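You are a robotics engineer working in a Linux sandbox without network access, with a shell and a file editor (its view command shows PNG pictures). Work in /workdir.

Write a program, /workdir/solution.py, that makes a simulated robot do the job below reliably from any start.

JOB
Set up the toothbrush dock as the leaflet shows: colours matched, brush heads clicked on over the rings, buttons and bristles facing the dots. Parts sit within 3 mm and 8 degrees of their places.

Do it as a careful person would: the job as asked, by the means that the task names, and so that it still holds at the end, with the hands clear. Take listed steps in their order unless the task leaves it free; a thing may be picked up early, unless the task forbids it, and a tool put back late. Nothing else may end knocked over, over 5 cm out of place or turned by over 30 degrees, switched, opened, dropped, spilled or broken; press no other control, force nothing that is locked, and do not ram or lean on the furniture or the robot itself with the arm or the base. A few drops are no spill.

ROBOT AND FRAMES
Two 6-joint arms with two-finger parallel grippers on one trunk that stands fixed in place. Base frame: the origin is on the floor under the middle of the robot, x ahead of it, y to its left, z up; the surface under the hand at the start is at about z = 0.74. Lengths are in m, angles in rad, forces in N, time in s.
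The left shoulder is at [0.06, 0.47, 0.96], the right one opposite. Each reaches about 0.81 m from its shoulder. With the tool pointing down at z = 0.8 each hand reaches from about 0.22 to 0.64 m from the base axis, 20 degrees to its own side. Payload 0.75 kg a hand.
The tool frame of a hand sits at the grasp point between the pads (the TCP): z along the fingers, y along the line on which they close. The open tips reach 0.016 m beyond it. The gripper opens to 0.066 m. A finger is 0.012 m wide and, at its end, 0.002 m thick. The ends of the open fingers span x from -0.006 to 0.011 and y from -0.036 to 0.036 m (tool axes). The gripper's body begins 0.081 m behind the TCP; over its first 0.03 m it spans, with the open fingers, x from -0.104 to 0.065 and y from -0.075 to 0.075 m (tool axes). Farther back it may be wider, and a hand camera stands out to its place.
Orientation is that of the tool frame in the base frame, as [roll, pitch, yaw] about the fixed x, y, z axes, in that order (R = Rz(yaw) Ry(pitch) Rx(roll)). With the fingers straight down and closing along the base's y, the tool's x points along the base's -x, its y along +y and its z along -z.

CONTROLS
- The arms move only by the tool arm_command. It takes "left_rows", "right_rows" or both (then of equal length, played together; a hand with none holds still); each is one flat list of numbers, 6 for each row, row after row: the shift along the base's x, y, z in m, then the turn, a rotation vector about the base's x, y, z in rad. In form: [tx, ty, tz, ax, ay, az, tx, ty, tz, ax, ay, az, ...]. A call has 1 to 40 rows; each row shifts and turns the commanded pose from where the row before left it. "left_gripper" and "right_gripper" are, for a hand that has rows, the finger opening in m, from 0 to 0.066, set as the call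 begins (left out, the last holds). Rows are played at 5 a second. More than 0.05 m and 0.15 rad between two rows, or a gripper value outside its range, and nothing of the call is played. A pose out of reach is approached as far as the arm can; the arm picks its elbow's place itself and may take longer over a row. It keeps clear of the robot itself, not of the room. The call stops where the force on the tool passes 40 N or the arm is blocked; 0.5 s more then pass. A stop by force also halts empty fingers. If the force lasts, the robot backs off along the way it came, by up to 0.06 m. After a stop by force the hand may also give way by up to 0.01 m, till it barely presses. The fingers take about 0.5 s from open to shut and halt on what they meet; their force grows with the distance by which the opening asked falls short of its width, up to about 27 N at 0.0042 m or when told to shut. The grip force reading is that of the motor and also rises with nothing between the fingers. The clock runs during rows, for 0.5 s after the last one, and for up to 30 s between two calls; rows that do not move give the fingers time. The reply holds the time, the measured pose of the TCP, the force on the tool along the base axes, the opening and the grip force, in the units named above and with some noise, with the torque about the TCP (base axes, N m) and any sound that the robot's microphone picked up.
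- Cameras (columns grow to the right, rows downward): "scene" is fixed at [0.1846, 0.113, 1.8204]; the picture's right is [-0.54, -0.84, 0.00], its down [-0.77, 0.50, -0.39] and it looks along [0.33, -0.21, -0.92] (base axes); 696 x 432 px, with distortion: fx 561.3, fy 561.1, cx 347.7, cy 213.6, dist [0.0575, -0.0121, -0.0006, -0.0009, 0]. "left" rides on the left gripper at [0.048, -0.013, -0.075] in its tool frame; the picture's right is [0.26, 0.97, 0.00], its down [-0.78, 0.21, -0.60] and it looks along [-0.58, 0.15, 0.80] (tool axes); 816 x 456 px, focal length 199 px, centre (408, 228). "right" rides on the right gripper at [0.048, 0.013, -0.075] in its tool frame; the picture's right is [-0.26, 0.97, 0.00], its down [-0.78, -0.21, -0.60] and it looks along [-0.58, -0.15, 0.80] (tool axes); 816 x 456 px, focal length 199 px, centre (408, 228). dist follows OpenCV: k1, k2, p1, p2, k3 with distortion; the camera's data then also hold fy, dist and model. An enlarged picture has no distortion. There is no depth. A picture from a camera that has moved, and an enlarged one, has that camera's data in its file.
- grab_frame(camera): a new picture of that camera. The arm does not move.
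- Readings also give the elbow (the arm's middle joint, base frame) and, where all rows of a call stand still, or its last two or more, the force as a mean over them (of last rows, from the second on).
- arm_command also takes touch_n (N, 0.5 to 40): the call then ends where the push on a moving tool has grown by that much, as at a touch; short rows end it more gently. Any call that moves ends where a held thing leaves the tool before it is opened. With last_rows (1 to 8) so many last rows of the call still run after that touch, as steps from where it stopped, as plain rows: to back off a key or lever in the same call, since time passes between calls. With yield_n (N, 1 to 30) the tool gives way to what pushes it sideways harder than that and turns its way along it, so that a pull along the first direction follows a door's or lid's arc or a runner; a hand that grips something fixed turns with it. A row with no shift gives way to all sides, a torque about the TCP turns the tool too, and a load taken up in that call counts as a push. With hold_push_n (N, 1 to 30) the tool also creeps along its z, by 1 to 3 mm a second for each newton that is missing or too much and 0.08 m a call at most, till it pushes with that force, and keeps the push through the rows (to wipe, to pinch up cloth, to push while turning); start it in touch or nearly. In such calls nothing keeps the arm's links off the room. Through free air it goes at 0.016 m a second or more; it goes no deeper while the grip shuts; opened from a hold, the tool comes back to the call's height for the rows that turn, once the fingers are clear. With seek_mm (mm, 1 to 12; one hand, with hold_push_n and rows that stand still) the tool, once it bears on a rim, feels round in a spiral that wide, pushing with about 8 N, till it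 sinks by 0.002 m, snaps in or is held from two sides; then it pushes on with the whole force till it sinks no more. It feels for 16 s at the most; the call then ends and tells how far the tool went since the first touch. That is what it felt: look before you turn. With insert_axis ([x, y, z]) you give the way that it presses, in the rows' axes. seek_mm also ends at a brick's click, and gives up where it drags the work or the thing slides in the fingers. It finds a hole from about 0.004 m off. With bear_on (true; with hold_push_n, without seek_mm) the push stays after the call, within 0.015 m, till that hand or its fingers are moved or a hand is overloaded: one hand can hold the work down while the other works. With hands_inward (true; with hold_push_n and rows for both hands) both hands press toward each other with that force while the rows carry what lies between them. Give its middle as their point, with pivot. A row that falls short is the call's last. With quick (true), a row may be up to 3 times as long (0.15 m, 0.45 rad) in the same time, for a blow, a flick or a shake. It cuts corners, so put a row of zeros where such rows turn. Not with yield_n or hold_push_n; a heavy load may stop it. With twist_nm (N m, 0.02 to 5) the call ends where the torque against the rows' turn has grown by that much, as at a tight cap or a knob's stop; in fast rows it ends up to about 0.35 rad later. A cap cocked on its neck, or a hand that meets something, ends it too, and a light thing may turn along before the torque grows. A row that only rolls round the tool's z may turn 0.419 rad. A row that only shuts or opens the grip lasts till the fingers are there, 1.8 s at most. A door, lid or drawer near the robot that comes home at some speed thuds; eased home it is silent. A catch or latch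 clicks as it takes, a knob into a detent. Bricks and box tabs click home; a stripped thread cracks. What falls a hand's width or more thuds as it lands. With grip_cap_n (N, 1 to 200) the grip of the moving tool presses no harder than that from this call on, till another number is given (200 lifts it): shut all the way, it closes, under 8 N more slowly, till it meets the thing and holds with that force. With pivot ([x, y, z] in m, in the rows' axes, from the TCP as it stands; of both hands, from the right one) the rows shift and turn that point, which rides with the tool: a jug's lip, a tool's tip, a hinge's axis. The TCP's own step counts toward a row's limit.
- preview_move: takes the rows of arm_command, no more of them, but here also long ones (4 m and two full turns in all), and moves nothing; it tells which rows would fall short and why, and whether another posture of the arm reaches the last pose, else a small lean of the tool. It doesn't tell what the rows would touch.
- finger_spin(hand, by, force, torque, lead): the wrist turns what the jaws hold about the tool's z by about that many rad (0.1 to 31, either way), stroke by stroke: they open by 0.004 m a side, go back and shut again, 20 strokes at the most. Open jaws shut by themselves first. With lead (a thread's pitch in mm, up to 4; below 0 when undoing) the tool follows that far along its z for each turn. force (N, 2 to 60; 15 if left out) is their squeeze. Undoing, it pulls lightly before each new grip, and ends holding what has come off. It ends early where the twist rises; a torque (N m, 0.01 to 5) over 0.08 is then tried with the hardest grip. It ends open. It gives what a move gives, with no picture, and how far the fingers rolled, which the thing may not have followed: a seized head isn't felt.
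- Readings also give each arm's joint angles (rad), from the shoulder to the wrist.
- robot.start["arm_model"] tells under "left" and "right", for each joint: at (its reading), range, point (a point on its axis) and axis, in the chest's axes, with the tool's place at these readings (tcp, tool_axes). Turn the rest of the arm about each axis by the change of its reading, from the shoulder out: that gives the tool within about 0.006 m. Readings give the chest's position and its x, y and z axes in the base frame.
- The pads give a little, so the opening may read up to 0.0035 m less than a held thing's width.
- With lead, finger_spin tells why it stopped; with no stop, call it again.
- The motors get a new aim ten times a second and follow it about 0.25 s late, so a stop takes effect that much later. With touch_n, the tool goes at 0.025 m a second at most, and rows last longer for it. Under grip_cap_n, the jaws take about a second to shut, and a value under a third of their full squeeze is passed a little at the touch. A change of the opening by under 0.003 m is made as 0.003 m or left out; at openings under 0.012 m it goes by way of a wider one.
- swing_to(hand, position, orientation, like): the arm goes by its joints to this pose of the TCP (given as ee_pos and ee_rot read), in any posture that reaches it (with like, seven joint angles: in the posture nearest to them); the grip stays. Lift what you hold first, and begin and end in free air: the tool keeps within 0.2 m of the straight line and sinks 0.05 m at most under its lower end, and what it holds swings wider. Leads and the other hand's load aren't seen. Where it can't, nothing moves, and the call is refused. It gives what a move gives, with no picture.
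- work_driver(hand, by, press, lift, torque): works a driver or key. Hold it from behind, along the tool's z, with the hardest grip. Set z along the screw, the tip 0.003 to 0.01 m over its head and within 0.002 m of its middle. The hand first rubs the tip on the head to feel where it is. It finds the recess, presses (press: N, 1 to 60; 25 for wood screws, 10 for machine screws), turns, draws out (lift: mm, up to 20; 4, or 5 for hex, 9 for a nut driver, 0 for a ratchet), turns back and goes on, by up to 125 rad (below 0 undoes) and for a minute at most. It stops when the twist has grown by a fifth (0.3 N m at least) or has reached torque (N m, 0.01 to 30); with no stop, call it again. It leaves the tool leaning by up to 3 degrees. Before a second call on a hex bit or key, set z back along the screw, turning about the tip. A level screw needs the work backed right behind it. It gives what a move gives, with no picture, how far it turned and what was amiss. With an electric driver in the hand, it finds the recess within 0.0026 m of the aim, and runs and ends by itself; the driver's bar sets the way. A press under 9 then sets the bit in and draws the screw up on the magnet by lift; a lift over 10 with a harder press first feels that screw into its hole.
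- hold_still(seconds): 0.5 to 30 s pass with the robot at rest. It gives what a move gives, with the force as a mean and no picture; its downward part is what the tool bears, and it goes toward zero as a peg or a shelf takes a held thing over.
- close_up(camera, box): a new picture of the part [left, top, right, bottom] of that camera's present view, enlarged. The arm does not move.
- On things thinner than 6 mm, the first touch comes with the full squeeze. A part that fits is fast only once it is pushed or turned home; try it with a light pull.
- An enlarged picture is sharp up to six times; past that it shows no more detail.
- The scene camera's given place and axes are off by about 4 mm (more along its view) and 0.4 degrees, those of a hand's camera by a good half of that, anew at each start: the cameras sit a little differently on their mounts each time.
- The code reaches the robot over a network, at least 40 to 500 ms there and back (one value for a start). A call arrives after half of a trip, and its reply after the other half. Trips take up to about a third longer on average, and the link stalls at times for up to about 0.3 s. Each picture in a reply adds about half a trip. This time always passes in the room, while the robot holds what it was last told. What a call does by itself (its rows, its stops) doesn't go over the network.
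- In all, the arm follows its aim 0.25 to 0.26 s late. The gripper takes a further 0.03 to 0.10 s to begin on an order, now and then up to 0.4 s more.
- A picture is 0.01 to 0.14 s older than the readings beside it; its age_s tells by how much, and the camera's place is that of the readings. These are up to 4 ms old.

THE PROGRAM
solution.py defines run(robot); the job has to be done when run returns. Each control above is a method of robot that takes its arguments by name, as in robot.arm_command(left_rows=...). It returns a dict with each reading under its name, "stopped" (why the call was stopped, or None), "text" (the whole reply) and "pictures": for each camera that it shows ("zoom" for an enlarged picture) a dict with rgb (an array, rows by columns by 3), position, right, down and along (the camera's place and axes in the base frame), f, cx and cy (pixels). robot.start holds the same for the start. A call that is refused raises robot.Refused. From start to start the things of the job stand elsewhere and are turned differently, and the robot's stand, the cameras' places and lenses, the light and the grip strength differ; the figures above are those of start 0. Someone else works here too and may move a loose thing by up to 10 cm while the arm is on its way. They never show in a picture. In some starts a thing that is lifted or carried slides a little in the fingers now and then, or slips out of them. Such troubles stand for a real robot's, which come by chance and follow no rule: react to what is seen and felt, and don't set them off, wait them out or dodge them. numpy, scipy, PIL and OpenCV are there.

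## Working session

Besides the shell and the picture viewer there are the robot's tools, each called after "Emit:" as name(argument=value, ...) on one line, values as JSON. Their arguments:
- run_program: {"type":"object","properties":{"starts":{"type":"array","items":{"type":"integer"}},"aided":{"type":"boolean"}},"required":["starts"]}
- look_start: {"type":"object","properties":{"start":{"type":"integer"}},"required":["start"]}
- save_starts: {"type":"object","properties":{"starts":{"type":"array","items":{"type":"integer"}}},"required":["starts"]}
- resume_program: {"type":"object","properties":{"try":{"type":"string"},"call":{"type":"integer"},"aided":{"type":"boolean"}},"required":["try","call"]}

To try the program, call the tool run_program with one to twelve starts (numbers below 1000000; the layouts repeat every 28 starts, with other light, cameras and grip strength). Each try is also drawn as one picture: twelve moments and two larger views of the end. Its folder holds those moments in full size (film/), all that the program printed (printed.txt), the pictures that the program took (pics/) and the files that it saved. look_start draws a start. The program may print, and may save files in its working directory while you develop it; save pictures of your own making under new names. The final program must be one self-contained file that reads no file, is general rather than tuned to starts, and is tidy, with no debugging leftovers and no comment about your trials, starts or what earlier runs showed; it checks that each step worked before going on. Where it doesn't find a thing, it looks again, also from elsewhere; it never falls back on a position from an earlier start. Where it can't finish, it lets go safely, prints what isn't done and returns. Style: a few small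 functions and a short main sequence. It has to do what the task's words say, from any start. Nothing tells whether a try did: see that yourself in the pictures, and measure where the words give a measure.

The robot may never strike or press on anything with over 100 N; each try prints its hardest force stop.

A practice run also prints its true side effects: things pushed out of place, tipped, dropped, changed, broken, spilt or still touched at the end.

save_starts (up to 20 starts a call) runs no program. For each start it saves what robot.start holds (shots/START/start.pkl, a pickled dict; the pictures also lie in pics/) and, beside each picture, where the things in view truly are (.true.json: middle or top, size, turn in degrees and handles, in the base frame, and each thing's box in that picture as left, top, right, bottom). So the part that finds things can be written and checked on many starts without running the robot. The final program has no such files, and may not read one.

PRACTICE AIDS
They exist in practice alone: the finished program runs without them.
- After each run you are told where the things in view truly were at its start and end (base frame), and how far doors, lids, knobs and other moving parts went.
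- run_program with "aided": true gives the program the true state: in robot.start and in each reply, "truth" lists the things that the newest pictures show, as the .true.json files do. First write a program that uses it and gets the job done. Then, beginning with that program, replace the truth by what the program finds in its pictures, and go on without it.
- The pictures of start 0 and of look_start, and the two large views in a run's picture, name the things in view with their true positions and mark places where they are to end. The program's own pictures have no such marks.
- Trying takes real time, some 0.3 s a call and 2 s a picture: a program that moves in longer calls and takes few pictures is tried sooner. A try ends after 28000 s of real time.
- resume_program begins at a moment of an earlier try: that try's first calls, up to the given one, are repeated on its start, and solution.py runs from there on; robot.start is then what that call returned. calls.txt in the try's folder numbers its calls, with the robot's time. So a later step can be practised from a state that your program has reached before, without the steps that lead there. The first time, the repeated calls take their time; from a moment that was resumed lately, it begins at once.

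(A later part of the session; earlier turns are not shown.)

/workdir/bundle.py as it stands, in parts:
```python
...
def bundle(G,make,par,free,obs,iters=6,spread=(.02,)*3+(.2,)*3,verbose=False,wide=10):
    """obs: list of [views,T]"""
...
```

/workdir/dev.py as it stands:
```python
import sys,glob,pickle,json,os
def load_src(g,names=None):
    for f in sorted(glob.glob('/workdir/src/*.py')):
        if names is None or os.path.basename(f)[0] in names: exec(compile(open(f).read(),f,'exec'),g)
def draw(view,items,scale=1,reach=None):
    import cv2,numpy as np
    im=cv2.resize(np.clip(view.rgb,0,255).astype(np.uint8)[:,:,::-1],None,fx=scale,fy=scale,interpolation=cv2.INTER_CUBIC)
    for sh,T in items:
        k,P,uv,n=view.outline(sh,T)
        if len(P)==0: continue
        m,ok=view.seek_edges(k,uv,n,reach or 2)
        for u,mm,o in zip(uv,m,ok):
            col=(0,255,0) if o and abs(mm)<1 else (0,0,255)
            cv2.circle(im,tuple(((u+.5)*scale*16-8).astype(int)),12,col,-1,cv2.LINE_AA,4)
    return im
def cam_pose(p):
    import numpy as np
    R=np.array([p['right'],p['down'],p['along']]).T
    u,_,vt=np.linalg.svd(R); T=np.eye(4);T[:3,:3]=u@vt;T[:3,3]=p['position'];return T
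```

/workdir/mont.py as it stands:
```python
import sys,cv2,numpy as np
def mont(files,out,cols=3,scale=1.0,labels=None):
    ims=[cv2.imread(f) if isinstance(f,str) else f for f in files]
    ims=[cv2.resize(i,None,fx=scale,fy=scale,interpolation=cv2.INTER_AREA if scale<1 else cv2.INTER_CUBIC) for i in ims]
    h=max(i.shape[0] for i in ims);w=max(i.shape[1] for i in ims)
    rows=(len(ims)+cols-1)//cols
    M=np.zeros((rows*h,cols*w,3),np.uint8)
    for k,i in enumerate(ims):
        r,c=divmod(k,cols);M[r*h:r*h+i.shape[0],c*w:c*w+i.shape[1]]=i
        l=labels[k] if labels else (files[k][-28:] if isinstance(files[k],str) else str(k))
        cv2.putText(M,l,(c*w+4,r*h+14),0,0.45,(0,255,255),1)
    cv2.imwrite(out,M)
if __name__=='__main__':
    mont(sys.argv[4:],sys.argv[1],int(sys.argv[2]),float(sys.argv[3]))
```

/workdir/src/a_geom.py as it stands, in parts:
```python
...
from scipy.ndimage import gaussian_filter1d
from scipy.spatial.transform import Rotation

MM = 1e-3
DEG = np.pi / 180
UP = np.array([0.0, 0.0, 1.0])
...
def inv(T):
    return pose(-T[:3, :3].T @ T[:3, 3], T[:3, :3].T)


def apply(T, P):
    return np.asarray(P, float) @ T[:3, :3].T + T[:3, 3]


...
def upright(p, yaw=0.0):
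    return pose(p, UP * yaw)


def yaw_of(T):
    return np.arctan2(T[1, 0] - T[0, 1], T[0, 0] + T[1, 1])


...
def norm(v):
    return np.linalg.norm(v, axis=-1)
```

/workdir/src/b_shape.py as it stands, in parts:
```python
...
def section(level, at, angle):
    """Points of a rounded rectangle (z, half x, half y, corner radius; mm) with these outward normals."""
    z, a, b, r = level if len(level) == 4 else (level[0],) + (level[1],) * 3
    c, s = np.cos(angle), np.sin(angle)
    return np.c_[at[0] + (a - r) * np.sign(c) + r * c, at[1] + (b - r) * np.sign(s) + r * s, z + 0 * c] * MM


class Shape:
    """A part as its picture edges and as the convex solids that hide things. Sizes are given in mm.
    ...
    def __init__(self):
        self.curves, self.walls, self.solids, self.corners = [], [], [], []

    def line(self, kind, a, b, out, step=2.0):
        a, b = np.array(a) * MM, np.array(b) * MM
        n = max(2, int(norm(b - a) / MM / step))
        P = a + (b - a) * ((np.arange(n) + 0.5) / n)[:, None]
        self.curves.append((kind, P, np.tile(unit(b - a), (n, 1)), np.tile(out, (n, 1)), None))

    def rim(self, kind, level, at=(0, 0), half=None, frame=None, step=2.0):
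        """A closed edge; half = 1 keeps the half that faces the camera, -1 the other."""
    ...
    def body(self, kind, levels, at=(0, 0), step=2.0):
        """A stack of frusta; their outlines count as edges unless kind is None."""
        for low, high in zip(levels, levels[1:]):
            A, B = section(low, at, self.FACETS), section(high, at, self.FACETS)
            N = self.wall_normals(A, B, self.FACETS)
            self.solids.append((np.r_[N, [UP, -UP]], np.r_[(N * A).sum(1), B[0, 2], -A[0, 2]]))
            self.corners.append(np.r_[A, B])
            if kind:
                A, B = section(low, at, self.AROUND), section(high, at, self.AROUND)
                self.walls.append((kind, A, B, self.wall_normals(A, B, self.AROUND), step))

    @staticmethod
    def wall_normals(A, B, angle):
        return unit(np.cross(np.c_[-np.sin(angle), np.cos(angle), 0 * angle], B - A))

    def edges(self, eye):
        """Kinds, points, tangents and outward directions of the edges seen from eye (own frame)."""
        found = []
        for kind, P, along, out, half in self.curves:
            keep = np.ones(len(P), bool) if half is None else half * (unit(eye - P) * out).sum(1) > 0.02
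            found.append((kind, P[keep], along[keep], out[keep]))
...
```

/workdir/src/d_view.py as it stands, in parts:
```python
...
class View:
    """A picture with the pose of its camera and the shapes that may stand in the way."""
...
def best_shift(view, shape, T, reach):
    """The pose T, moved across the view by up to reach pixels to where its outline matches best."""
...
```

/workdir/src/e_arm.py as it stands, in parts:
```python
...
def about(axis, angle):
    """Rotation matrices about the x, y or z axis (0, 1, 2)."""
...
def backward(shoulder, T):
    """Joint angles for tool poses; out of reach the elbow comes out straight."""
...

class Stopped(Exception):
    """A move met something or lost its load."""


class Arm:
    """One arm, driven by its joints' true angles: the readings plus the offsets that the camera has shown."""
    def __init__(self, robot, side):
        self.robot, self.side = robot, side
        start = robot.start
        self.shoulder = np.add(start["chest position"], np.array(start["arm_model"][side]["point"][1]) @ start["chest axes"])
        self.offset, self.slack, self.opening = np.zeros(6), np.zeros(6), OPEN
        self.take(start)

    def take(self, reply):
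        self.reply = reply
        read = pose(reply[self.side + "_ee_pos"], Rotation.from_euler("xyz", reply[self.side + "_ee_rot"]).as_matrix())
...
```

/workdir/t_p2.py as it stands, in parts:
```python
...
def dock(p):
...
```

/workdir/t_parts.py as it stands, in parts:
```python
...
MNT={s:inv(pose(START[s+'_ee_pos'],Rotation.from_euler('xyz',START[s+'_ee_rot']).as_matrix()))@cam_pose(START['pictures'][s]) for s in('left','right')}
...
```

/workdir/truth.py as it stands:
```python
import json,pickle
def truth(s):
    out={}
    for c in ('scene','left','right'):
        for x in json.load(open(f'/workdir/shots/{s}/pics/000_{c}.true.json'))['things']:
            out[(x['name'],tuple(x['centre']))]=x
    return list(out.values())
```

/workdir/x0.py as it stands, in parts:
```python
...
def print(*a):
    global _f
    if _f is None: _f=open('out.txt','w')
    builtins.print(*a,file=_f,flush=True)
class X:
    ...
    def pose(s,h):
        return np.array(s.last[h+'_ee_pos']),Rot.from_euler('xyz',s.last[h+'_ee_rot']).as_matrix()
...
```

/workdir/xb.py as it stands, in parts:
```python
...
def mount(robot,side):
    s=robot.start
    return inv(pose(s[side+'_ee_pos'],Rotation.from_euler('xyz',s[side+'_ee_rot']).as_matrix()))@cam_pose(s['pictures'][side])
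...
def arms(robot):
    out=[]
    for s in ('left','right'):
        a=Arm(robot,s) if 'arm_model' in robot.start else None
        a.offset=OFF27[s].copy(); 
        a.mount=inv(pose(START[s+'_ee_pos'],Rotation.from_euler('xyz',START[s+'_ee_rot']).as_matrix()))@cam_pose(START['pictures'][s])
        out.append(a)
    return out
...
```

View /workdir/v/a.png

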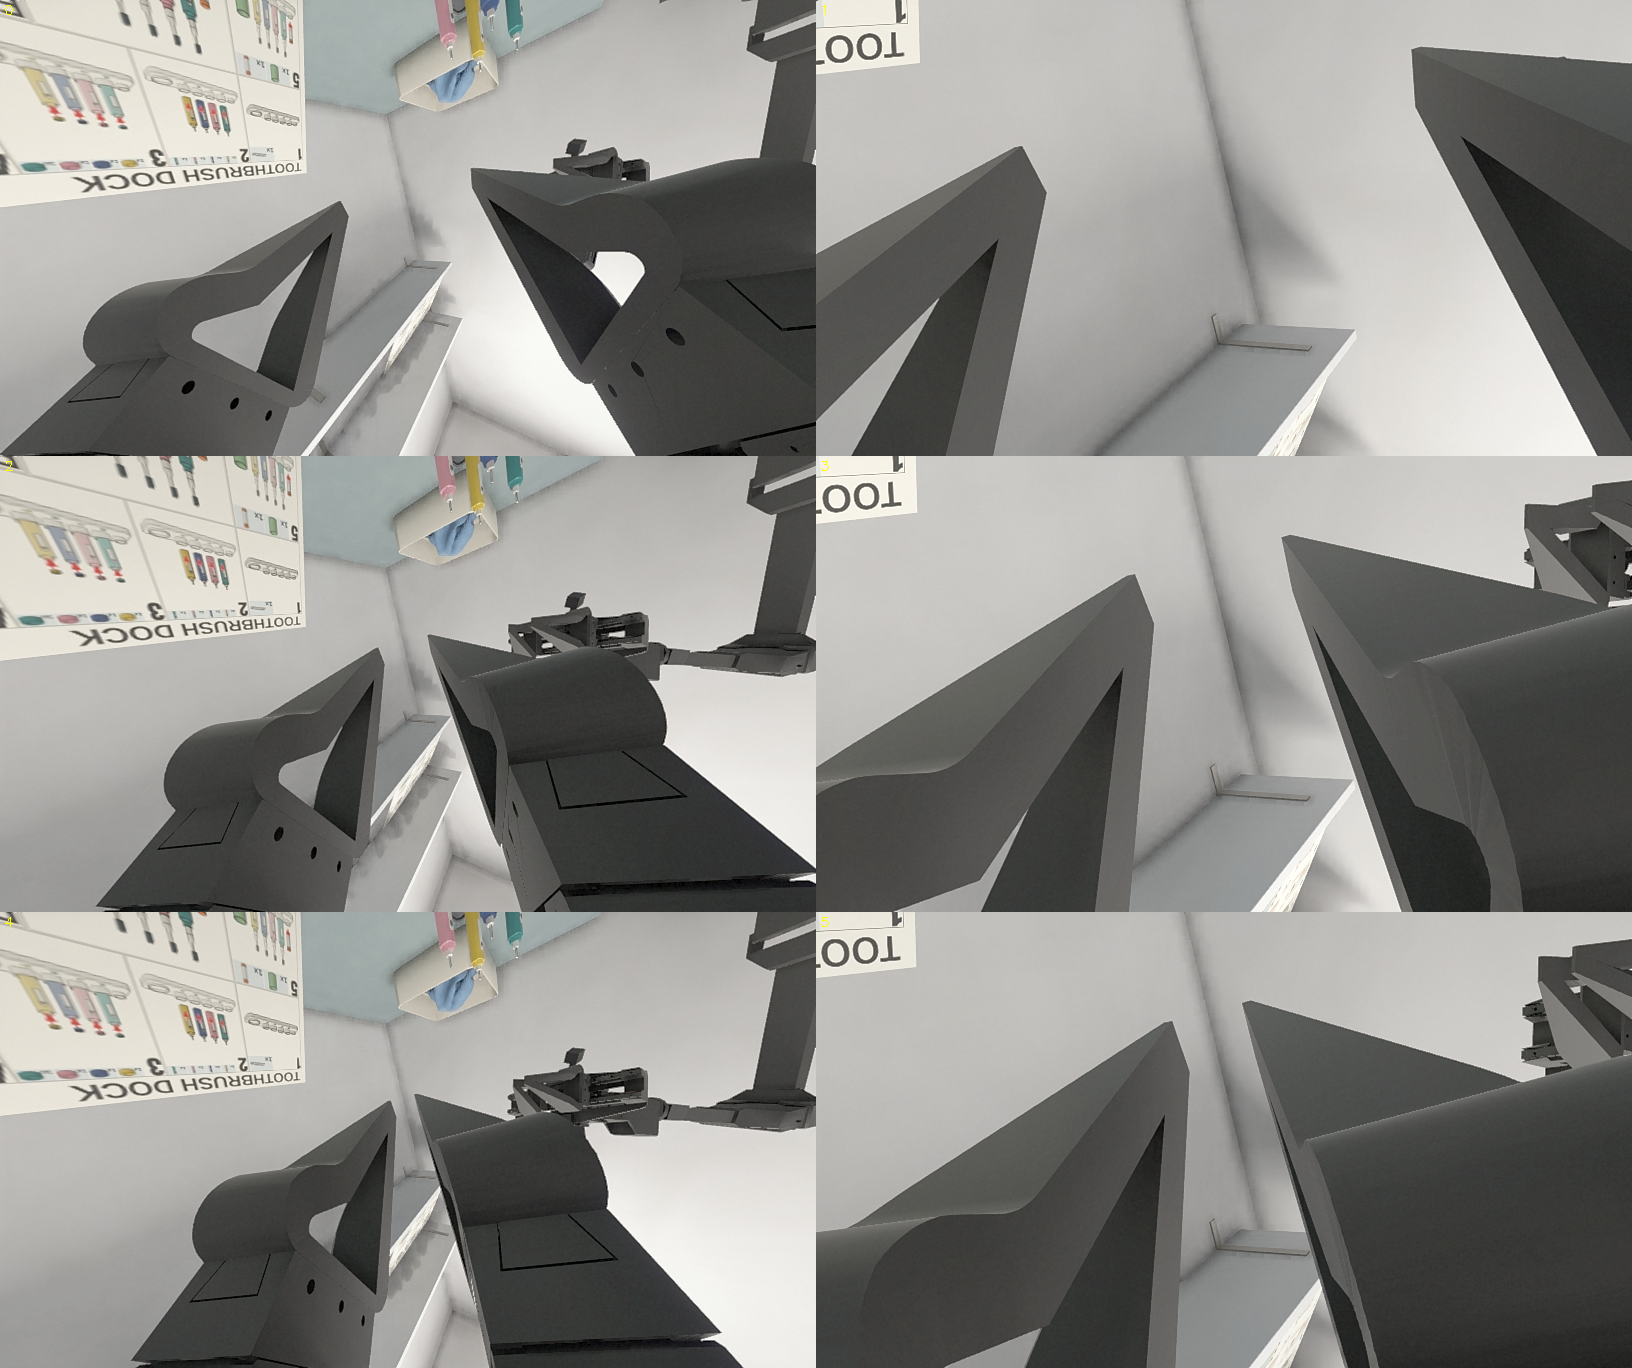

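```bash
cd /workdir && cat > t_f3.py <<'EOF'
from t_parts import *
log=pickle.load(open('runs/008_start27/log.pkl','rb'))
P={l[1]:l for l in log if l[0]=='pic'}
V={g:View(P[f'fright{g}'][3],MNT['right']) for g in (66,25,12)}
W={g:P[f'fright{g}'][4]['right_grip_width'] for g in V}
def tri(name,sg,*uv):
    A=0;b=0
    for g,u in zip(V,uv):
        if u is None: continue
        d=V[g].ray(np.array(u)-[0,{66:0,25:456,12:912}[g]]); o=V[g].eye-[0,sg*W[g]/2,0]; M=np.eye(3)-np.outer(d,d); A=A+M;b=b+M@o
    print(name,np.linalg.solve(A,b)*1e3*[1,sg,1])
tri('tip+',-1,(342,202),(378,649),(390,1102)); tri('tip-',-1,(348,217),(384,664),(395,1118))
tri('apex',-1,(332,234),(371,682),(388,1134)); tri('win corner',-1,(294,391),(355,840),(375,1294))
tri('bulge out',-1,(83,335),(165,783),(193,1235)); tri('bulge in',-1,(158,335),(254,780),(287,1228))
tri('hole1',-1,(188,387),(279,834),(311,1286)); tri('hole3',-1,(269,415),(339,867),(363,1321))
tri('knee in',-1,(240,272),(310,715),(335,1165));tri('car out',-1,(95,364),(178,812),(207,1265))
tri('R tip+',1,(472,169),(429,635),(415,1094)); tri('R sq1',1,(726,281),(547,762),(499,1224)); tri('R sq2',1,(783,330),(561,808),(502,1270));tri('R sq3',1,None,(686,796),(617,1259))
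tri('R bulge out',1,None,(666,744),(604,1208));tri('R knee out',1,None,(535,657),(505,1122)); tri('R car end',1,None,(815,874),(720,1332));tri('R car end in',1,None,(563,885),(495,1343))
EOF
python3 t_f3.py
```

```text
tip+ [ 5.14  0.79 18.44]
tip- [-2.83  0.18 15.47]
apex [ 0.24  2.31 -3.  ]
win corner [-19.46   7.74 -55.52]
bulge out [ 24.35  24.18 -57.34]
bulge in [ 22.4    6.82 -58.06]
hole1 [ 11.35   7.23 -62.61]
hole3 [-13.07   7.56 -62.54]
knee in [ 19.34   5.63 -40.82]
car out [ 19.67  22.99 -60.49]
R tip+ [ 7.38  0.97 15.1 ]
R sq1 [ 17.77  13.34 -59.52]
R sq2 [ 18.08  11.69 -65.35]
R sq3 [ 18.02  23.95 -65.38]
R bulge out [ 20.25  25.39 -60.64]
R knee out [ 18.93  22.64 -36.82]
R car end [ 16.13  28.4  -71.25]
R car end in [ 16.19   8.85 -71.25]
```

```bash
cd /workdir && cat > t_f4.py <<'EOF'
from t_parts import *
import t_parts
def tv(p,r,h):
    Tt=pose(r[h+'_ee_pos'],Rotation.from_euler('xyz',r[h+'_ee_rot']).as_matrix())
    return View(p,inv(Tt)@cam_pose(p))
par=dict(a0=-2.5,ay0=0.,a1=-17,ay1=5.,c0=7.5,cy0=1.,c1=17,cy1=19,tz=15.5,b0=7.5)
def make(p):
    s=Shape()
    for sg in (-1,1):
        y=lambda d:sg*(33+d)
        s.line('dark',(p['a0'],y(p['ay0']),p['tz']),(p['a1'],y(p['ay1']),-40),(-1,0,0),step=1.5)
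        s.line('dark',(p['a0'],y(p['ay0']),p['tz']),(p['b0'],y(p['ay0']),p['tz']),(0,0,1),step=.7)
        s.line('dark',(p['c0'],y(p['cy0']),p['tz']),(p['c1'],y(p['cy1']),-30),(1,sg,0),step=1.5)
    return s
obs=[]
for st in range(28):
    d=pickle.load(open(f'shots/{st}/start.pkl','rb'))
    for h in ('left','right'):
        v=tv(d['pictures'][h],d,h); T,_=best_shift(v,make(par),np.eye(4),8); obs.append([[v],pose(apply(T,(0,0,.01))-[0,0,.01])])
for k in range(3):
    par=bundle(vars(t_parts),make,par,['ay0','a1','ay1','c0','c1','cy1'],obs,4,wide=4,spread=(.002,)*3+(.001,)*3)
    E=np.array([gap(np.eye(4),T) for v,T in obs])*1e3; print(E[::2].mean(0),E[1::2].mean(0),E.std(0))
    for o in obs: o[1]=pose(o[1][:3,3])
print([round(fit(o[0],make(par),o[1],(.002,)*3+(.001,)*3,reach=(2,))[1],2) for o in obs])
print(E[-2:])
mont([draw(v[0],[(make(par),T)],2)[200:800,450:1200] for v,T in obs[-2:]],'v/a.png',2)
EOF
python3 t_f4.py
```

```text
res 0.16 ay0=0.42(0.03) a1=-21.21(0.06) ay1=5.32(0.04) c0=7.75(0.03) c1=16.74(0.04) cy1=21.46(0.13)
[ 0.49 -0.47  1.37 -0.05 -0.04  0.16] [-0.22  0.77  1.58  0.13 -0.03 -0.29] [1.63 1.5  2.32 0.38 0.14 0.63]
res 0.11 ay0=0.19(0.03) a1=-21.46(0.06) ay1=5.19(0.04) c0=7.67(0.03) c1=16.72(0.04) cy1=21.25(0.13)
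[ 0.8  -0.5   0.59 -0.02 -0.01  0.11] [ 0.07  0.79  0.75  0.21  0.02 -0.28] [1.65 1.51 2.4  0.79 0.19 1.01]
res 0.11 ay0=-0.04(0.03) a1=-21.51(0.06) ay1=4.99(0.04) c0=7.53(0.03) c1=16.65(0.04) cy1=21.05(0.13)
[ 1.15 -0.58 -0.07  0.01 -0.02  0.08] [ 0.42  0.87  0.1   0.18  0.02 -0.26] [1.64 1.54 2.38 0.8  0.21 1.02]
[np.float64(0.64), np.float64(0.83), np.float64(0.53), np.float64(0.97), np.float64(0.96), np.float64(0.97), np.float64(0.94), np.float64(0.99), np.float64(0.63), np.float64(0.62), np.float64(0.94), np.float64(0.99), np.float64(0.98), np.float64(1.0), np.float64(1.0), np.float64(0.99), np.float64(0.98), np.float64(0.99), np.float64(0.97), np.float64(0.94), np.float64(0.99), np.float64(0.97), np.float64(0.96), np.float64(1.0), np.float64(0.99), np.float64(0.91), np.float64(0.94), np.float64(0.99), np.float64(0.95), np.float64(0.92), np.float64(0.62), np.float64(0.95), np.float64(0.99), np.float64(1.0), np.float64(0.97), np.float64(1.0), np.float64(0.62), np.float64(0.99), np.float64(0.96), np.float64(1.0), np.float64(0.97), np.float64(0.98), np.float64(0.94), np.float64(0.97), np.float64(1.0), np.float64(0.99), np.float64(0.98), np.float64(0.99), np.float64(0.98), np.float64(1.0), np.float64(0.98), np.float64(0.98), np.float64(0.99), np.float64(0.98), np.float64(0.99), np.float64(0.99)]
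[[ 1.21  0.61  1.11 -1.04  0.01  1.27]
 [ 0.07  0.21  0.29  0.03  0.14  0.1 ]]
```

View /workdir/v/a.png

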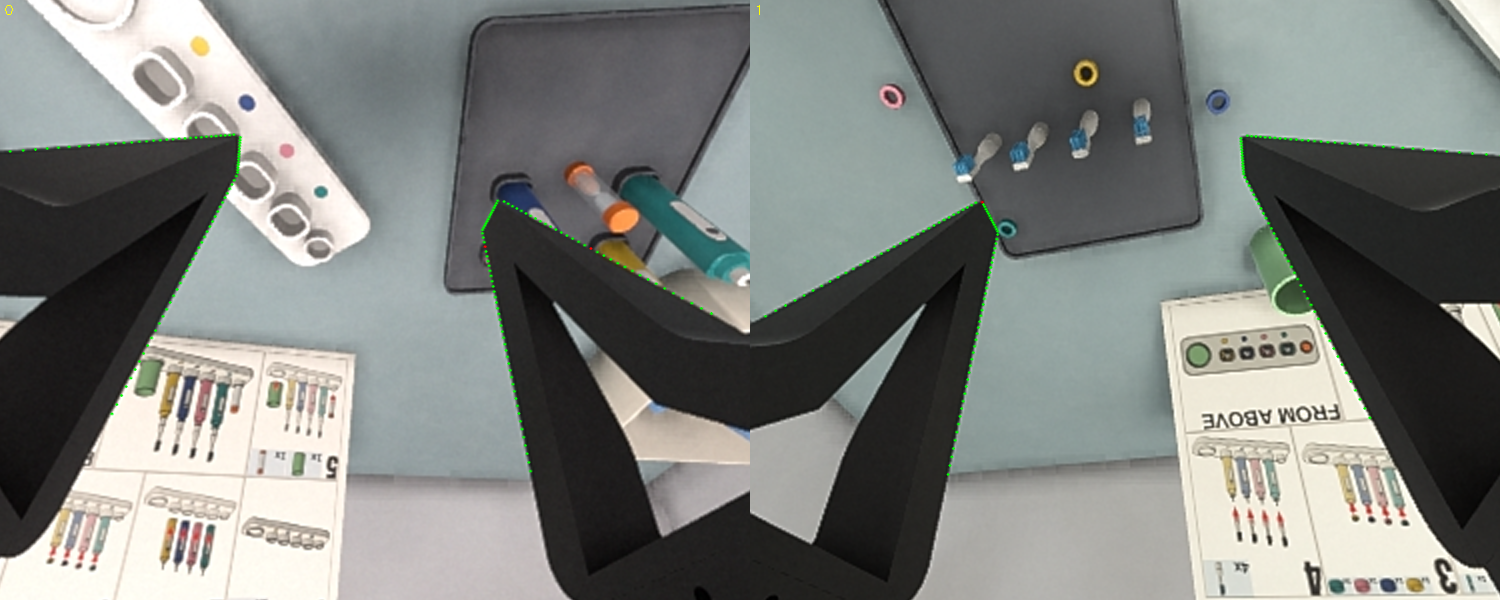

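```bash
cd /workdir && python3 - <<'EOF'
import re
s=open('src/b_shape.py').read()
s=s.replace('''        self.curves, self.walls, self.solids, self.corners = [], [], [], []
''','''        self.curves, self.walls, self.solids, self.blocks, self.marks = [], [], [], [], []
''')
s=s.replace('''            self.corners.append(np.r_[A, B])
''','''            half = (np.maximum(A.max(0), B.max(0)) - np.r_[at, 0] * MM)[:2]
            self.blocks.append([*np.multiply(at, MM), *half, max(low[-1], high[-1]) * MM, A[0, 2], B[0, 2]])
''')
s=s.replace('''    @staticmethod
    def wall_normals''','''    def hull(self, corners):
        planes = np.unique(ConvexHull(np.array(corners) * MM).equations.round(7), axis=0)
        self.solids.append((planes[:, :3], -planes[:, 3]))

    def mark(self, kind, points):
        """Points that show this colour from all sides."""
        self.marks = kind, np.array(points, float) * MM

    def distance(self, P):
        """How far points (own frame) lie outside the solids."""
        found = np.full(P.shape[:-1], np.inf)
        for x, y, a, b, r, low, high in self.blocks:
            u, v = np.abs(P[..., 0] - x) - (a - r), np.abs(P[..., 1] - y) - (b - r)
            side = np.hypot(np.maximum(u, 0), np.maximum(v, 0)) - r
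            end = np.maximum(low - P[..., 2], P[..., 2] - high)
            found = np.minimum(found, np.hypot(np.maximum(side, 0), np.maximum(end, 0)) + np.minimum(np.maximum(side, end), 0))
        return found

    def balls(self):
        """Spheres (x, y, z, radius) that fill the solids."""
        found = []
        for x, y, a, b, _, low, high in self.blocks:
            r = max(a, b)
            inset = min(r, (high - low) / 2)
            found += [(x, y, z, r) for z in np.linspace(low + inset, high - inset, 1 + int((high - low) / max(r, 0.008)))]
        return np.array(found)

    @staticmethod
    def wall_normals''')
open('src/b_shape.py','w').write(s)
s=open('src/a_geom.py').read()
s=s.replace("from scipy.spatial.transform","from scipy.spatial import ConvexHull\nfrom scipy.spatial.transform")
open('src/a_geom.py','w').write(s)
EOF
cat > src/c_parts.py <<'EOF'


# ---------------------------------------------------------------- the parts

TINTS = {"teal": (-0.5, 0.27), "pink": (0.27, -0.06), "blue": (-0.17, 0.48), "yellow": (0.12, -0.85),
         "green": (-0.2, -0.18), "orange": (0.36, -0.62), "sky": (-0.45, 0.45)}
TINTS = {name: np.array(value) for name, value in TINTS.items()}
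SOCKETS = {"teal": -86, "pink": -42, "blue": 2, "yellow": 46}
DOCK_FLOOR, TRAY_FLOOR = 22 * MM, 5 * MM
SHOULDER, COLLAR, SHAFT = 125.8 * MM, 133.8 * MM, 149 * MM


def dock_shape():
    s = Shape()
    s.rim("light", (19.1, 148, 44, 20.4), half=-1, step=4)
    s.rim("light", (4.3, 148, 44, 20.4), half=1, step=4)
    s.body(None, [(4, 148, 44, 20.4), (19, 148, 44, 20.4), (21.5, 145, 41, 18)])
    for colour, x in SOCKETS.items():
        s.rim(colour, (22, 6), (x, -26), step=1.2)
        s.rim("dark", (40.8, 13.5, 11.5, 8.1), (x, 6))
        s.rim("light", (41.4, 17.1, 15.1, 11.6), (x, 6))
        s.body(None, [(22, 17.1, 15.1, 11.6), (41, 17.1, 15.1, 11.6)], (x, 6))
    for at, top, inner, outer in (((-126, 6), 35.7, 10.4, 13.8), ((110, 0), 29.5, 25.5, 28.9)):
        s.rim("dark", (top - 0.7, inner), at)
        s.rim("light", (top, outer), at)
        s.body(None, [(22, outer), (top - 0.5, outer)], at)
    return s


def handle_shape(colour):
    s, face = Shape(), pose(turn=(np.pi / 2, 0, 0))
    s.body(colour, [(0, 13, 11, 8), (118.7, 13, 11, 8)])
    s.body(colour, [(119.7, 10.1), (125.8, 8.8)], step=1)
    s.body("any", [(125.8, 5.05), (133.1, 5.05)], step=0.7)
    s.body("any", [(134.5, 1.87), (148.2, 1.87)], step=0.7)
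    s.rim(colour, (1, 13, 11, 8), half=1)
    s.rim("any", (118.7, 13, 11, 8))
    s.rim("any", (125.8, 8.8), step=1.3)
    s.rim("any", (125.8, 5.05), half=1, step=1)
    s.rim("any", (133.1, 5.05), step=1)
    s.rim("light", (11.36, 5.64, 25.7, 5.63), (0, 78.2), frame=face)
    s.rim("dark", (12.3, 3.64), (0, 94.3), frame=face, step=1.2)
    s.mark(colour, [(0, 0, z) for z in (18, 28, 38, 48, 108, 114, 120)])
    return s


def ring_shape(colour):
    s = Shape()
    s.body(colour, [(0.4, 8.75), (7.5, 8.75)], step=0.8)
    s.rim(colour, (0.4, 8.75), half=1, step=0.8)
    s.rim(colour, (7.5, 8.75), half=-1, step=0.8)
    s.rim("any", (7.3, 5.3), step=1)
    s.mark(colour, section((6, 7), (0, 0), np.arange(6) * np.pi / 3 + 0.1) / MM)
    return s


def head_shape():
    s = Shape()
    s.body("any", [(0, 6.95), (16, 7), (26, 6.33), (36.2, 3.7), (58, 3.1)], step=1)
    s.rim("any", (0, 6.95), half=1, step=0.7)
    s.body("any", [(58, 5.2, 2.4, 1.5), (78.5, 5.2, 2.4, 1.5)], step=1)
    s.body("sky", [(59, 4.8, 4.3, 1.5), (78.5, 4.8, 4.3, 1.5)], (0, -6.7), step=1)
    s.mark("sky", [(0, -7, z) for z in (62, 68, 74)])
    return s


def timer_shape():
    s = Shape()
    for low, high in ((0.5, 10), (69.8, 79.5)):
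        s.body("orange", [(low, 10), (high, 10)], step=1)
        s.rim("orange", (low, 10), half=1, step=1)
        s.rim("orange", (high, 10), half=-1, step=1)
    s.body(None, [(10, 8.5), (69.8, 8.5)])
    s.mark("orange", [(x, 0, z) for x in (-4, 4) for z in (5, 75)])
    return s


def beaker_shape():
    s = Shape()
    s.body("green", [(0, 25), (82, 25)])
    s.rim("green", (0, 25), half=1)
    s.rim("green", (82, 25), half=-1)
    s.rim("any", (82, 22.2), half=-1)
    s.mark("green", [(x, y, z) for x, y in ((14, 0), (-14, 0), (0, 14), (0, -14)) for z in (12, 40, 68)])
    return s


def tray_shape(holders=()):
    s = Shape()
    s.rim("dark", (10, 105, 130, 12), half=-1, step=5)
    s.rim("dark", (0, 105, 130, 12), half=1, step=5)
    for at, a, b in (((103, 0), 2, 130), ((-103, 0), 2, 130), ((0, 128), 105, 2), ((0, -128), 105, 2)):
        s.body(None, [(0, a, b, 1), (10, a, b, 1)], at)
    for at in holders:
        s.body(None, [(5, 18, 16, 11), (17, 18, 16, 11)], at)
    return s


def finger_shape(opening):
    """Both fingers in the tool's frame."""
    s = Shape()
    for side in (-1, 1):
        def place(points):
            return [(x, side * (opening / MM / 2 + out), z) for x, out, z in points]
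        s.line("dark", *place([(-1.9, 0, 15.5), (-20.9, 5, -40)]), (-1, 0, 0), step=1.5)
        s.line("dark", *place([(-1.9, 0, 15.5), (8.1, 0, 15.5)]), (0, 0, 1), step=0.7)
        s.line("dark", *place([(8.1, 1, 15.5), (17.3, 21, -30)]), (1, side, 0), step=1.5)
        s.hull(place([(x, out, 15.5) for x in (-1.9, 8.1) for out in (0, 1.5)]
                     + [(-25, 6.5, -54), (-25, 25, -54), (-20, 23, -36), (19, 5, -38), (19, 23, -36)]))
        s.hull(place([(x, out, z) for x, z in ((19, -38), (26, -46), (26, -56), (18, -82), (-18, -82), (-25, -54))
                      for out in (6, 26)]))
    return s


FINGER_BALLS = np.array([(x, out, z, r) for xs, out, z, r in (
    ((-1, 3, 7), 1, 14.5, 1), ((-2.5, 3, 7.5), 2.3, 8, 2.2), ((-4.5, 2, 7.5), 4.5, 0, 3.5), ((-6, 1, 8), 7.5, -10, 5),
    ((-8, 8.5), 10.5, -22, 7), ((-11, 10), 14, -36, 9), ((-14, 1, 16), 16, -51, 10), ((-7, 7), 17, -66, 11))
    for x in xs]) * MM
BODY_BALLS = np.array([(x, y, -87, 17) for x in (-10, 10) for y in range(-63, 64, 21)]
                      + [(0, 0, -118, 36), (0, 0, -155, 40), (0, 0, -200, 45), (-50, 0, -115, 30), (-80, 0, -110, 35),
                         (48, 13, -87, 20), (48, -13, -87, 20)]) * MM


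def hand_balls(opening):
    """Spheres (x, y, z, radius) that fill the gripper."""
    finger = FINGER_BALLS + [0, opening / 2, 0, 0]
    return np.r_[finger, finger * [1, -1, 1, 1], BODY_BALLS]


class Thing:
    """Something on the table. T is its pose, or None while that is unknown."""

    def __init__(self, name, shape):
        self.name, self.shape, self.T = name, shape, None


class Part(Thing):
    """A thing to be seated on its base, by an insertion of this depth.

    grips lists (height, width, turns): where the fingers may close, with the turns about its axis in degrees."""

    def __init__(self, name, shape, base, seat, depth, grips, pad=6, squeeze=200, keyed=True):
        super().__init__(name, shape)
        self.base, self.seat, self.depth, self.grips = base, pose(seat), depth * MM, grips
        self.pad, self.squeeze, self.keyed = pad * MM, squeeze, keyed
        self.kind, self.seated = name.split()[-1], False

    @property
    def goal(self):
        return self.base.T @ self.seat


def make_parts(dock):
    """The parts, grouped by the leaflet's steps."""
    any_turn = range(0, 360, 15)
    handle_grips = [(z, 26, (90, 270)) for z in (106, 80, 58)] + [(z, 22, (0, 180)) for z in (110, 74, 56)]
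    handles = [Part(c + " handle", handle_shape(c), dock, (x * MM, 6 * MM, DOCK_FLOOR), 20, handle_grips)
               for c, x in SOCKETS.items()]
    rings = [Part(c + " ring", ring_shape(c), h, UP * SHOULDER, 23.2, [(4, 17.5, any_turn)], pad=12, keyed=False)
             for c, h in zip(SOCKETS, handles)]
    heads = [Part(c + " head", head_shape(), h, UP * COLLAR, 15.2, [(12, 14, any_turn)], pad=9)
             for c, h in zip(SOCKETS, handles)]
    beaker = Part("beaker", beaker_shape(), dock, (110 * MM, 0, DOCK_FLOOR), 8,
                  [(z, 50, any_turn) for z in (68, 50)], squeeze=10, keyed=False)
    timer = Part("timer", timer_shape(), dock, (-126 * MM, 6 * MM, DOCK_FLOOR), 14, [(74, 20, any_turn)],
                 pad=8, keyed=False)
    return handles, rings, heads, [beaker, timer]
EOF
cat > src/g_plan.py <<'EOF'


# ---------------------------------------------------------------- planning

LEANS = np.array([-20, 0, 15, 30, 40, 50, 62, 75]) * DEG
TURNS = np.arange(24) * 15 * DEG
BACK_OFF = 0.045
NO_WAY = 1e3


def downward(azimuth, lean):
    """Orientation of a tool that points down, leaning toward an azimuth, its camera on the lower side."""
    return about(2, azimuth) @ about(1, -np.asarray(lean)) @ np.diag([-1.0, 1, -1])


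def grasps(part):
    """Tool poses in the part's frame (grips x leans x turns), the widths gripped and which turns are allowed."""
    G = np.zeros((len(part.grips), len(LEANS), len(TURNS), 4, 4))
    G[..., :3, :3], G[..., 3, 3] = downward(TURNS, LEANS[:, None]), 1
    pad = np.array([3.5 * MM, 0, part.pad])
    tips = (np.array([[-1.9, 0, 15.5], [8.1, 0, 15.5]]) * MM - pad) @ G[0, :, 0, 2, :3].T
    for poses, (height, _, _) in zip(G, part.grips):
        poses[..., :3, 3] = np.maximum(height * MM, 0.9 * MM - tips.min(0))[:, None, None] * UP - poses[..., :3, :3] @ pad
    allowed = np.array([np.isin(np.arange(0, 360, 15), turns) for _, _, turns in part.grips])
    return G, np.array([width * MM for _, width, _ in part.grips]), np.repeat(allowed[:, None], len(LEANS), 1)


def strain(arm, tools):
    """A cost that grows as the arm nears the end of its reach, of a joint's range, or a straight wrist."""
    q = backward(arm.shoulder, tools)
    stretch = norm(tools[..., :3, 3] - HAND * tools[..., :3, 2] - arm.shoulder)
    spare = np.minimum(q - JOINT_LOW, JOINT_HIGH - q)[..., [0, 1, 3, 4, 5]].min(-1)
    cost = (np.maximum(stretch - 0.575, 0) / 0.012) ** 2 + (np.maximum(0.45 - spare, 0) / 0.25) ** 2
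    return np.where((stretch > 0.598) | (spare < 0.1), NO_WAY, cost + 0.3 * q[..., 3] ** 2)


def spheres(arm, tools, balls):
    """Middles and radii of the balls that ride on these tool poses, with those of the forearm."""
    P = np.einsum("...ij,nj->...ni", tools[..., :3, :3], balls[:, :3]) + tools[..., None, :3, 3]
    q = backward(arm.shoulder, tools)
    along = (about(2, q[..., 0]) @ about(1, q[..., 1] + q[..., 2] - np.pi / 2))[..., None, :, 0]
    forearm = (tools[..., :3, 3] - HAND * tools[..., :3, 2])[..., None, :] - along * np.array([0.05, 0.1, 0.16, 0.22])[:, None]
    return np.concatenate([P, forearm], -2), np.r_[balls[:, 3], [0.04] * 4]


def clearance(P, radii, obstacles, enough=0.03):
    """The least gap between spheres and (shape, pose) obstacles."""
    least = np.full(P.shape[:-1], enough)
    for shape, T in obstacles:
        B = np.array(shape.blocks)
        low, high = np.c_[B[:, :2] - B[:, 2:4], B[:, 5]].min(0), np.c_[B[:, :2] + B[:, 2:4], B[:, 6]].max(0)
        local = apply(inv(T), P)
        near = (np.abs(local - (low + high) / 2) - (high - low) / 2).max(-1) < enough + radii
        least[near] = np.minimum(least[near], shape.distance(local[near]) - np.broadcast_to(radii, near.shape)[near])
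    return least.min(-1)


def rate(world, arm, part, T, lift, quick=False):
    """For each grasp of a part at pose T: the cost of taking or leaving it there, and the best opening."""
    G, widths, _ = grasps(part)
    tools = T @ G
    raised, backed = pose(UP * lift) @ tools, tools @ pose(-UP * BACK_OFF)
    cost = np.max([strain(arm, x) for x in (tools, raised, backed)], 0)
    cost[np.abs(tools[..., 2, 1]) > 0.15] = NO_WAY
    foot = np.einsum("...ji,...j->...i", G[..., :3, :3], -G[..., :3, 3]) - arm.mount[:3, 3]
    cost += (np.maximum(np.arctan2(foot[..., 0], foot[..., 2]) / DEG - 3, 0) / 5) ** 2
    cost += ((np.arccos(-tools[..., 2, 2]) - 25 * DEG) / (30 * DEG)) ** 2 + 1.5 * (LEANS < 10 * DEG)[:, None]
    opening = np.zeros(cost.shape)
    if quick:
        return cost, opening
    others = world.obstacles(skip=part)
    for i, width in enumerate(widths):
        ok = cost[i] < NO_WAY
        if not ok.any():
            continue
        way_in = np.array([tools[i][ok] @ pose(-UP * d) for d in np.linspace(0, BACK_OFF, 5)])
        way_up = np.array([pose(UP * d) @ tools[i][ok] for d in np.linspace(0, lift, 3)])
        held = clearance(*spheres(arm, way_up, hand_balls(width)), others).min(0)
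        openings = np.minimum(width + np.array([20, 13, 8]) * MM, OPEN)
        gaps = []
        for wide in openings:
            P, radii = spheres(arm, way_in, hand_balls(wide))
            gaps.append(np.minimum(clearance(P, radii, others + [(part.shape, T)]).min(0), held))
        room = np.max(gaps, 0)
        low = (P[0, ..., 2] - radii).min(-1) < world.floor(T[:3, 3]) + 0.3 * MM
        cost[i][ok] += NO_WAY * (low | (room < 1.5 * MM)) + (np.maximum(9 * MM - room, 0) / (3.5 * MM)) ** 2
        cost[i][ok] += (world.unseen(P, radii).max(0) / 0.012) ** 2
        opening[i][ok] = openings[np.argmax(gaps, 0)]
    return cost, opening
EOF
```

```text
(no output)
```

```bash
cd /workdir && cat >> src/g_plan.py <<'EOF'


def cheapest(take, leave, keyed):
    """The best sum of two costs for one grasp: that sum, the grasp's index, and by how many turns the part goes round."""
    totals = np.array([take + np.roll(leave, -k, -1) for k in range(1 if keyed else len(TURNS))])
    k, *index = np.unravel_index(totals.argmin(), totals.shape)
    return totals.min(), tuple(index), k


class Move:
    """One carry: an arm takes the part with a grasp and leaves it at a pose, or at its seat turned by some angle."""

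    def __init__(self, cost, arm, part, index, turn, take, leave, spot=None):
        G, widths, _ = grasps(part)
        self.cost, self.arm, self.part, self.spot = cost, arm, part, spot
        self.grasp, self.width, self.turn = G[index], widths[index[0]], pose(turn=UP * TURNS[turn])
        self.take_opening = take[index]
        self.leave_opening = np.roll(leave, -turn, -1)[index]

    @property
    def goal(self):
        return (self.part.goal if self.spot is None else self.spot) @ self.turn


def plan(world, part):
    """The best carry to the part's seat, or else to a free spot from which the seat can be reached."""
    banned = NO_WAY * ~grasps(part)[2]
    take = {arm: rate(world, arm, part, part.T, LIFT) for arm in world.arms}
    leave = {arm: rate(world, arm, part, part.goal, part.depth + HOVER) for arm in world.arms}
    moves = []
    for arm in world.arms:
        cost, index, turn = cheapest(take[arm][0] + banned, leave[arm][0] + push_cost(arm, part), part.keyed)
        moves.append(Move(cost, arm, part, index, turn, take[arm][1], leave[arm][1]))
    if min(m.cost for m in moves) > DETOUR + 3:
        ends = {arm: leave[arm][0] + push_cost(arm, part) + banned for arm in world.arms}

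        def by_way_of(spot, quick):
            rest = {arm: rate(world, arm, part, spot, HOVER, quick) for arm in world.arms}
            found = []
            for turn in range(len(TURNS) if part.keyed else 1):
                onward = min(cheapest(np.roll(rest[arm][0], -turn, -1), ends[arm], part.keyed)[0] for arm in world.arms)
                for arm in world.arms:
                    cost, index, more = cheapest(take[arm][0] + banned, np.roll(rest[arm][0], -turn, -1), part.keyed)
                    found.append((cost + onward + DETOUR, arm, part, index, turn + more, take[arm][1], rest[arm][1], spot))
            return Move(*min(found, key=lambda f: f[0]))

        spots = sorted(world.free_spots(part), key=lambda spot: by_way_of(spot, True).cost)
        moves += [by_way_of(spot, False) for spot in spots[:12:2]]
    return min(moves, key=lambda m: m.cost)


def push_cost(arm, part):
    """A head is pressed on, so the soft joints of the wrist should bear little of that."""
    if part.kind != "head":
        return 0
    tools = part.goal @ grasps(part)[0]
    q = backward(arm.shoulder, tools)
    forearm = (about(2, q[..., 0]) @ about(1, q[..., 1] + q[..., 2] - np.pi / 2))[..., 0]
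    torque = np.cross(tools[..., :3, 2], UP)
    return (np.abs((torque * forearm).sum(-1)) / 0.25) ** 2 + (norm(torque) / 0.6) ** 2
EOF
sed -i 's/^BACK_OFF = 0.045/BACK_OFF, LIFT, HOVER = 0.045, 0.03, 0.008/; s/^NO_WAY = 1e3/NO_WAY, DETOUR = 1e3, 5/' src/g_plan.py
cat > src/f_world.py <<'EOF'


# ---------------------------------------------------------------- what stands where

class World:
    """The arms and all that is known about the things on the table."""

    def __init__(self, robot):
        self.robot = robot
        self.arms = [Arm(robot, side) for side in ("left", "right")]
        self.dock = Thing("dock", dock_shape())
        self.steps = make_parts(self.dock)
        self.parts = [part for step in self.steps for part in step]
        holders = [(x, y) for x in (-55, 55) for y in (5, 75)]
        self.trays = [Thing("handle tray", tray_shape(holders)), Thing("head tray", tray_shape())]

    @property
    def things(self):
        return [thing for thing in [self.dock] + self.trays + self.parts if thing.T is not None]

    def obstacles(self, skip=None):
        return [(thing.shape, thing.T) for thing in self.things if thing is not skip]

    def floor(self, P):
        """The height of the table or tray under these points."""
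        height = np.full(np.shape(P)[:-1], TABLE)
        for tray in self.trays:
            if tray.T is not None:
                height[(np.abs(apply(inv(tray.T), P)[..., :2]) < [0.105, 0.13]).all(-1)] = TABLE + TRAY_FLOOR
        return height

    def unseen(self, P, radii):
        """How far spheres stand out behind or beside the work, where the leaflet and other things are."""
        height = P[..., 2] - TABLE
        behind = P[..., 0] + radii - (FAR + 0.3 * height)
        beside = np.minimum(np.minimum(P[..., 1] + radii - 0.38, P[..., 0] + radii - 0.5), 0.15 - height + radii)
        return np.maximum(np.maximum(behind, beside), 0).max(-1)

    def free_spots(self, part):
        """Upright poses on the bare table or a tray with room around them."""
        P = np.stack(np.meshgrid(np.arange(0.34, 0.63, 0.035), np.arange(-0.35, 0.36, 0.035), TABLE), -1).reshape(-1, 3)
        P[:, 2] = self.floor(P)
        room = clearance(P[:, None] + UP * 0.008, np.zeros(1), self.obstacles(skip=part), 0.06)
        return [upright(p) for p in P[room > part.shape.balls()[:, 3].max() + 0.022]]


FAR = 0.67
EOF
python3 - <<'EOF'
s=open('/workdir/src/e_arm.py').read()
s=s.replace('''        self.take(start)

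''','''        self.take(start)
        self.mount = inv(self.tool) @ camera_pose(start["pictures"][side])

''',1)
s=s.replace('''class Stopped(''','''def camera_pose(picture):
    axes = np.array([picture["right"], picture["down"], picture["along"]], float).T
    return pose(picture["position"], Rotation.from_matrix(axes).as_matrix())


class Stopped(''',1)
open('/workdir/src/e_arm.py','w').write(s)
EOF
cat > fake.py <<'EOF'
from truth import truth
class R0: pass
def set_truth(w,things):
    heads=sorted([t for t in things if t['name']=='brush head'],key=lambda t:-t['centre'][1])
    def P(t,h):
        if t['tilt']>45: return pose(t['centre'],about(2,t['yaw']*DEG)@about(1,np.pi/2))@pose((0,0,-h/2))
        T=upright([*t['centre'][:2],t['foot_top_z'][0]],t['yaw']*DEG); return T
    for t in things:
        n=t['name']
        if n=='toothbrush dock': w.dock.T=P(t,0)
        for p in w.parts:
            if p.name in (n.replace('toothbrush ','').replace('marker ',''),n.split()[-1]): p.T=P(t,max(t['size']))
    for p,t in zip(w.steps[2],heads): p.T=P(t,0)@pose((0,.002,0))
    H=w.steps[0]; w.trays[0].T=upright([*np.mean([h.T[:2,3] for h in H],0),TABLE],yaw_of(H[0].T))@pose((0,-.04,0))
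    H=w.steps[2]; w.trays[1].T=upright([*np.mean([h.T[:2,3] for h in H],0),TABLE],yaw_of(H[0].T))@pose((0,-.005,0))
def fake_world(s):
    r=R0(); r.start=pickle.load(open(f'/workdir/shots/{s}/start.pkl','rb')); w=World(r); set_truth(w,truth(s)); return w
EOF
cat > t_plan.py <<'EOF'
from dev import *
import time
load_src(globals(),'abcdefg'); exec(open('fake.py').read())
for s in map(int,sys.argv[1:]):
    w=fake_world(s); out=[]; t0=time.time()
    for t in truth(s):
        if 'tray' in t['name'] and 0: print(t['centre'],t['yaw'],[x.T[:2,3] for x in w.trays])
    for step in w.steps:
        todo=list(step)
        todo.sort(key=lambda p:-min(norm(p.goal[:2,3]-a.shoulder[:2]) for a in w.arms[1:]))
        for p in todo:
            txt=p.name[0]+p.kind[0]
            for k in range(3):
                m=plan(w,p); G=m.grasp
                txt+=':%s%d/%.0f'%(m.arm.side[0].upper(),round(np.arccos(-G[2,2])/DEG),m.cost)
                p.T=m.goal
                if m.spot is None: break
            out.append(txt)
    print(s,'%.0fs'%(time.time()-t0),' '.join(out),flush=True)
EOF
python3 t_plan.py 27 0
```

```text
27 20s th:L30/0 ph:L30/6 bh:L30/4 yh:L30/4 tr:R15/1001 pr:R30/1000 br:R30/1000 yr:R15/1000 th:R30/7:R30/2 ph:R15/6 bh:R15/3 yh:R15/2 tt:L40/1 bb:R30/0
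0 71s yh:L30/6:R30/0 bh:L15/5:R30/0 ph:L30/5:R15/0 th:L30/5:R30/0 yr:R30/1000 br:R30/1000 pr:R15/1002 tr:R30/1000 yh:R30/7:R30/2 bh:R30/7:R30/2 ph:R15/4 th:R15/2 bb:R30/6:L40/1 tt:L30/8:R40/1
```

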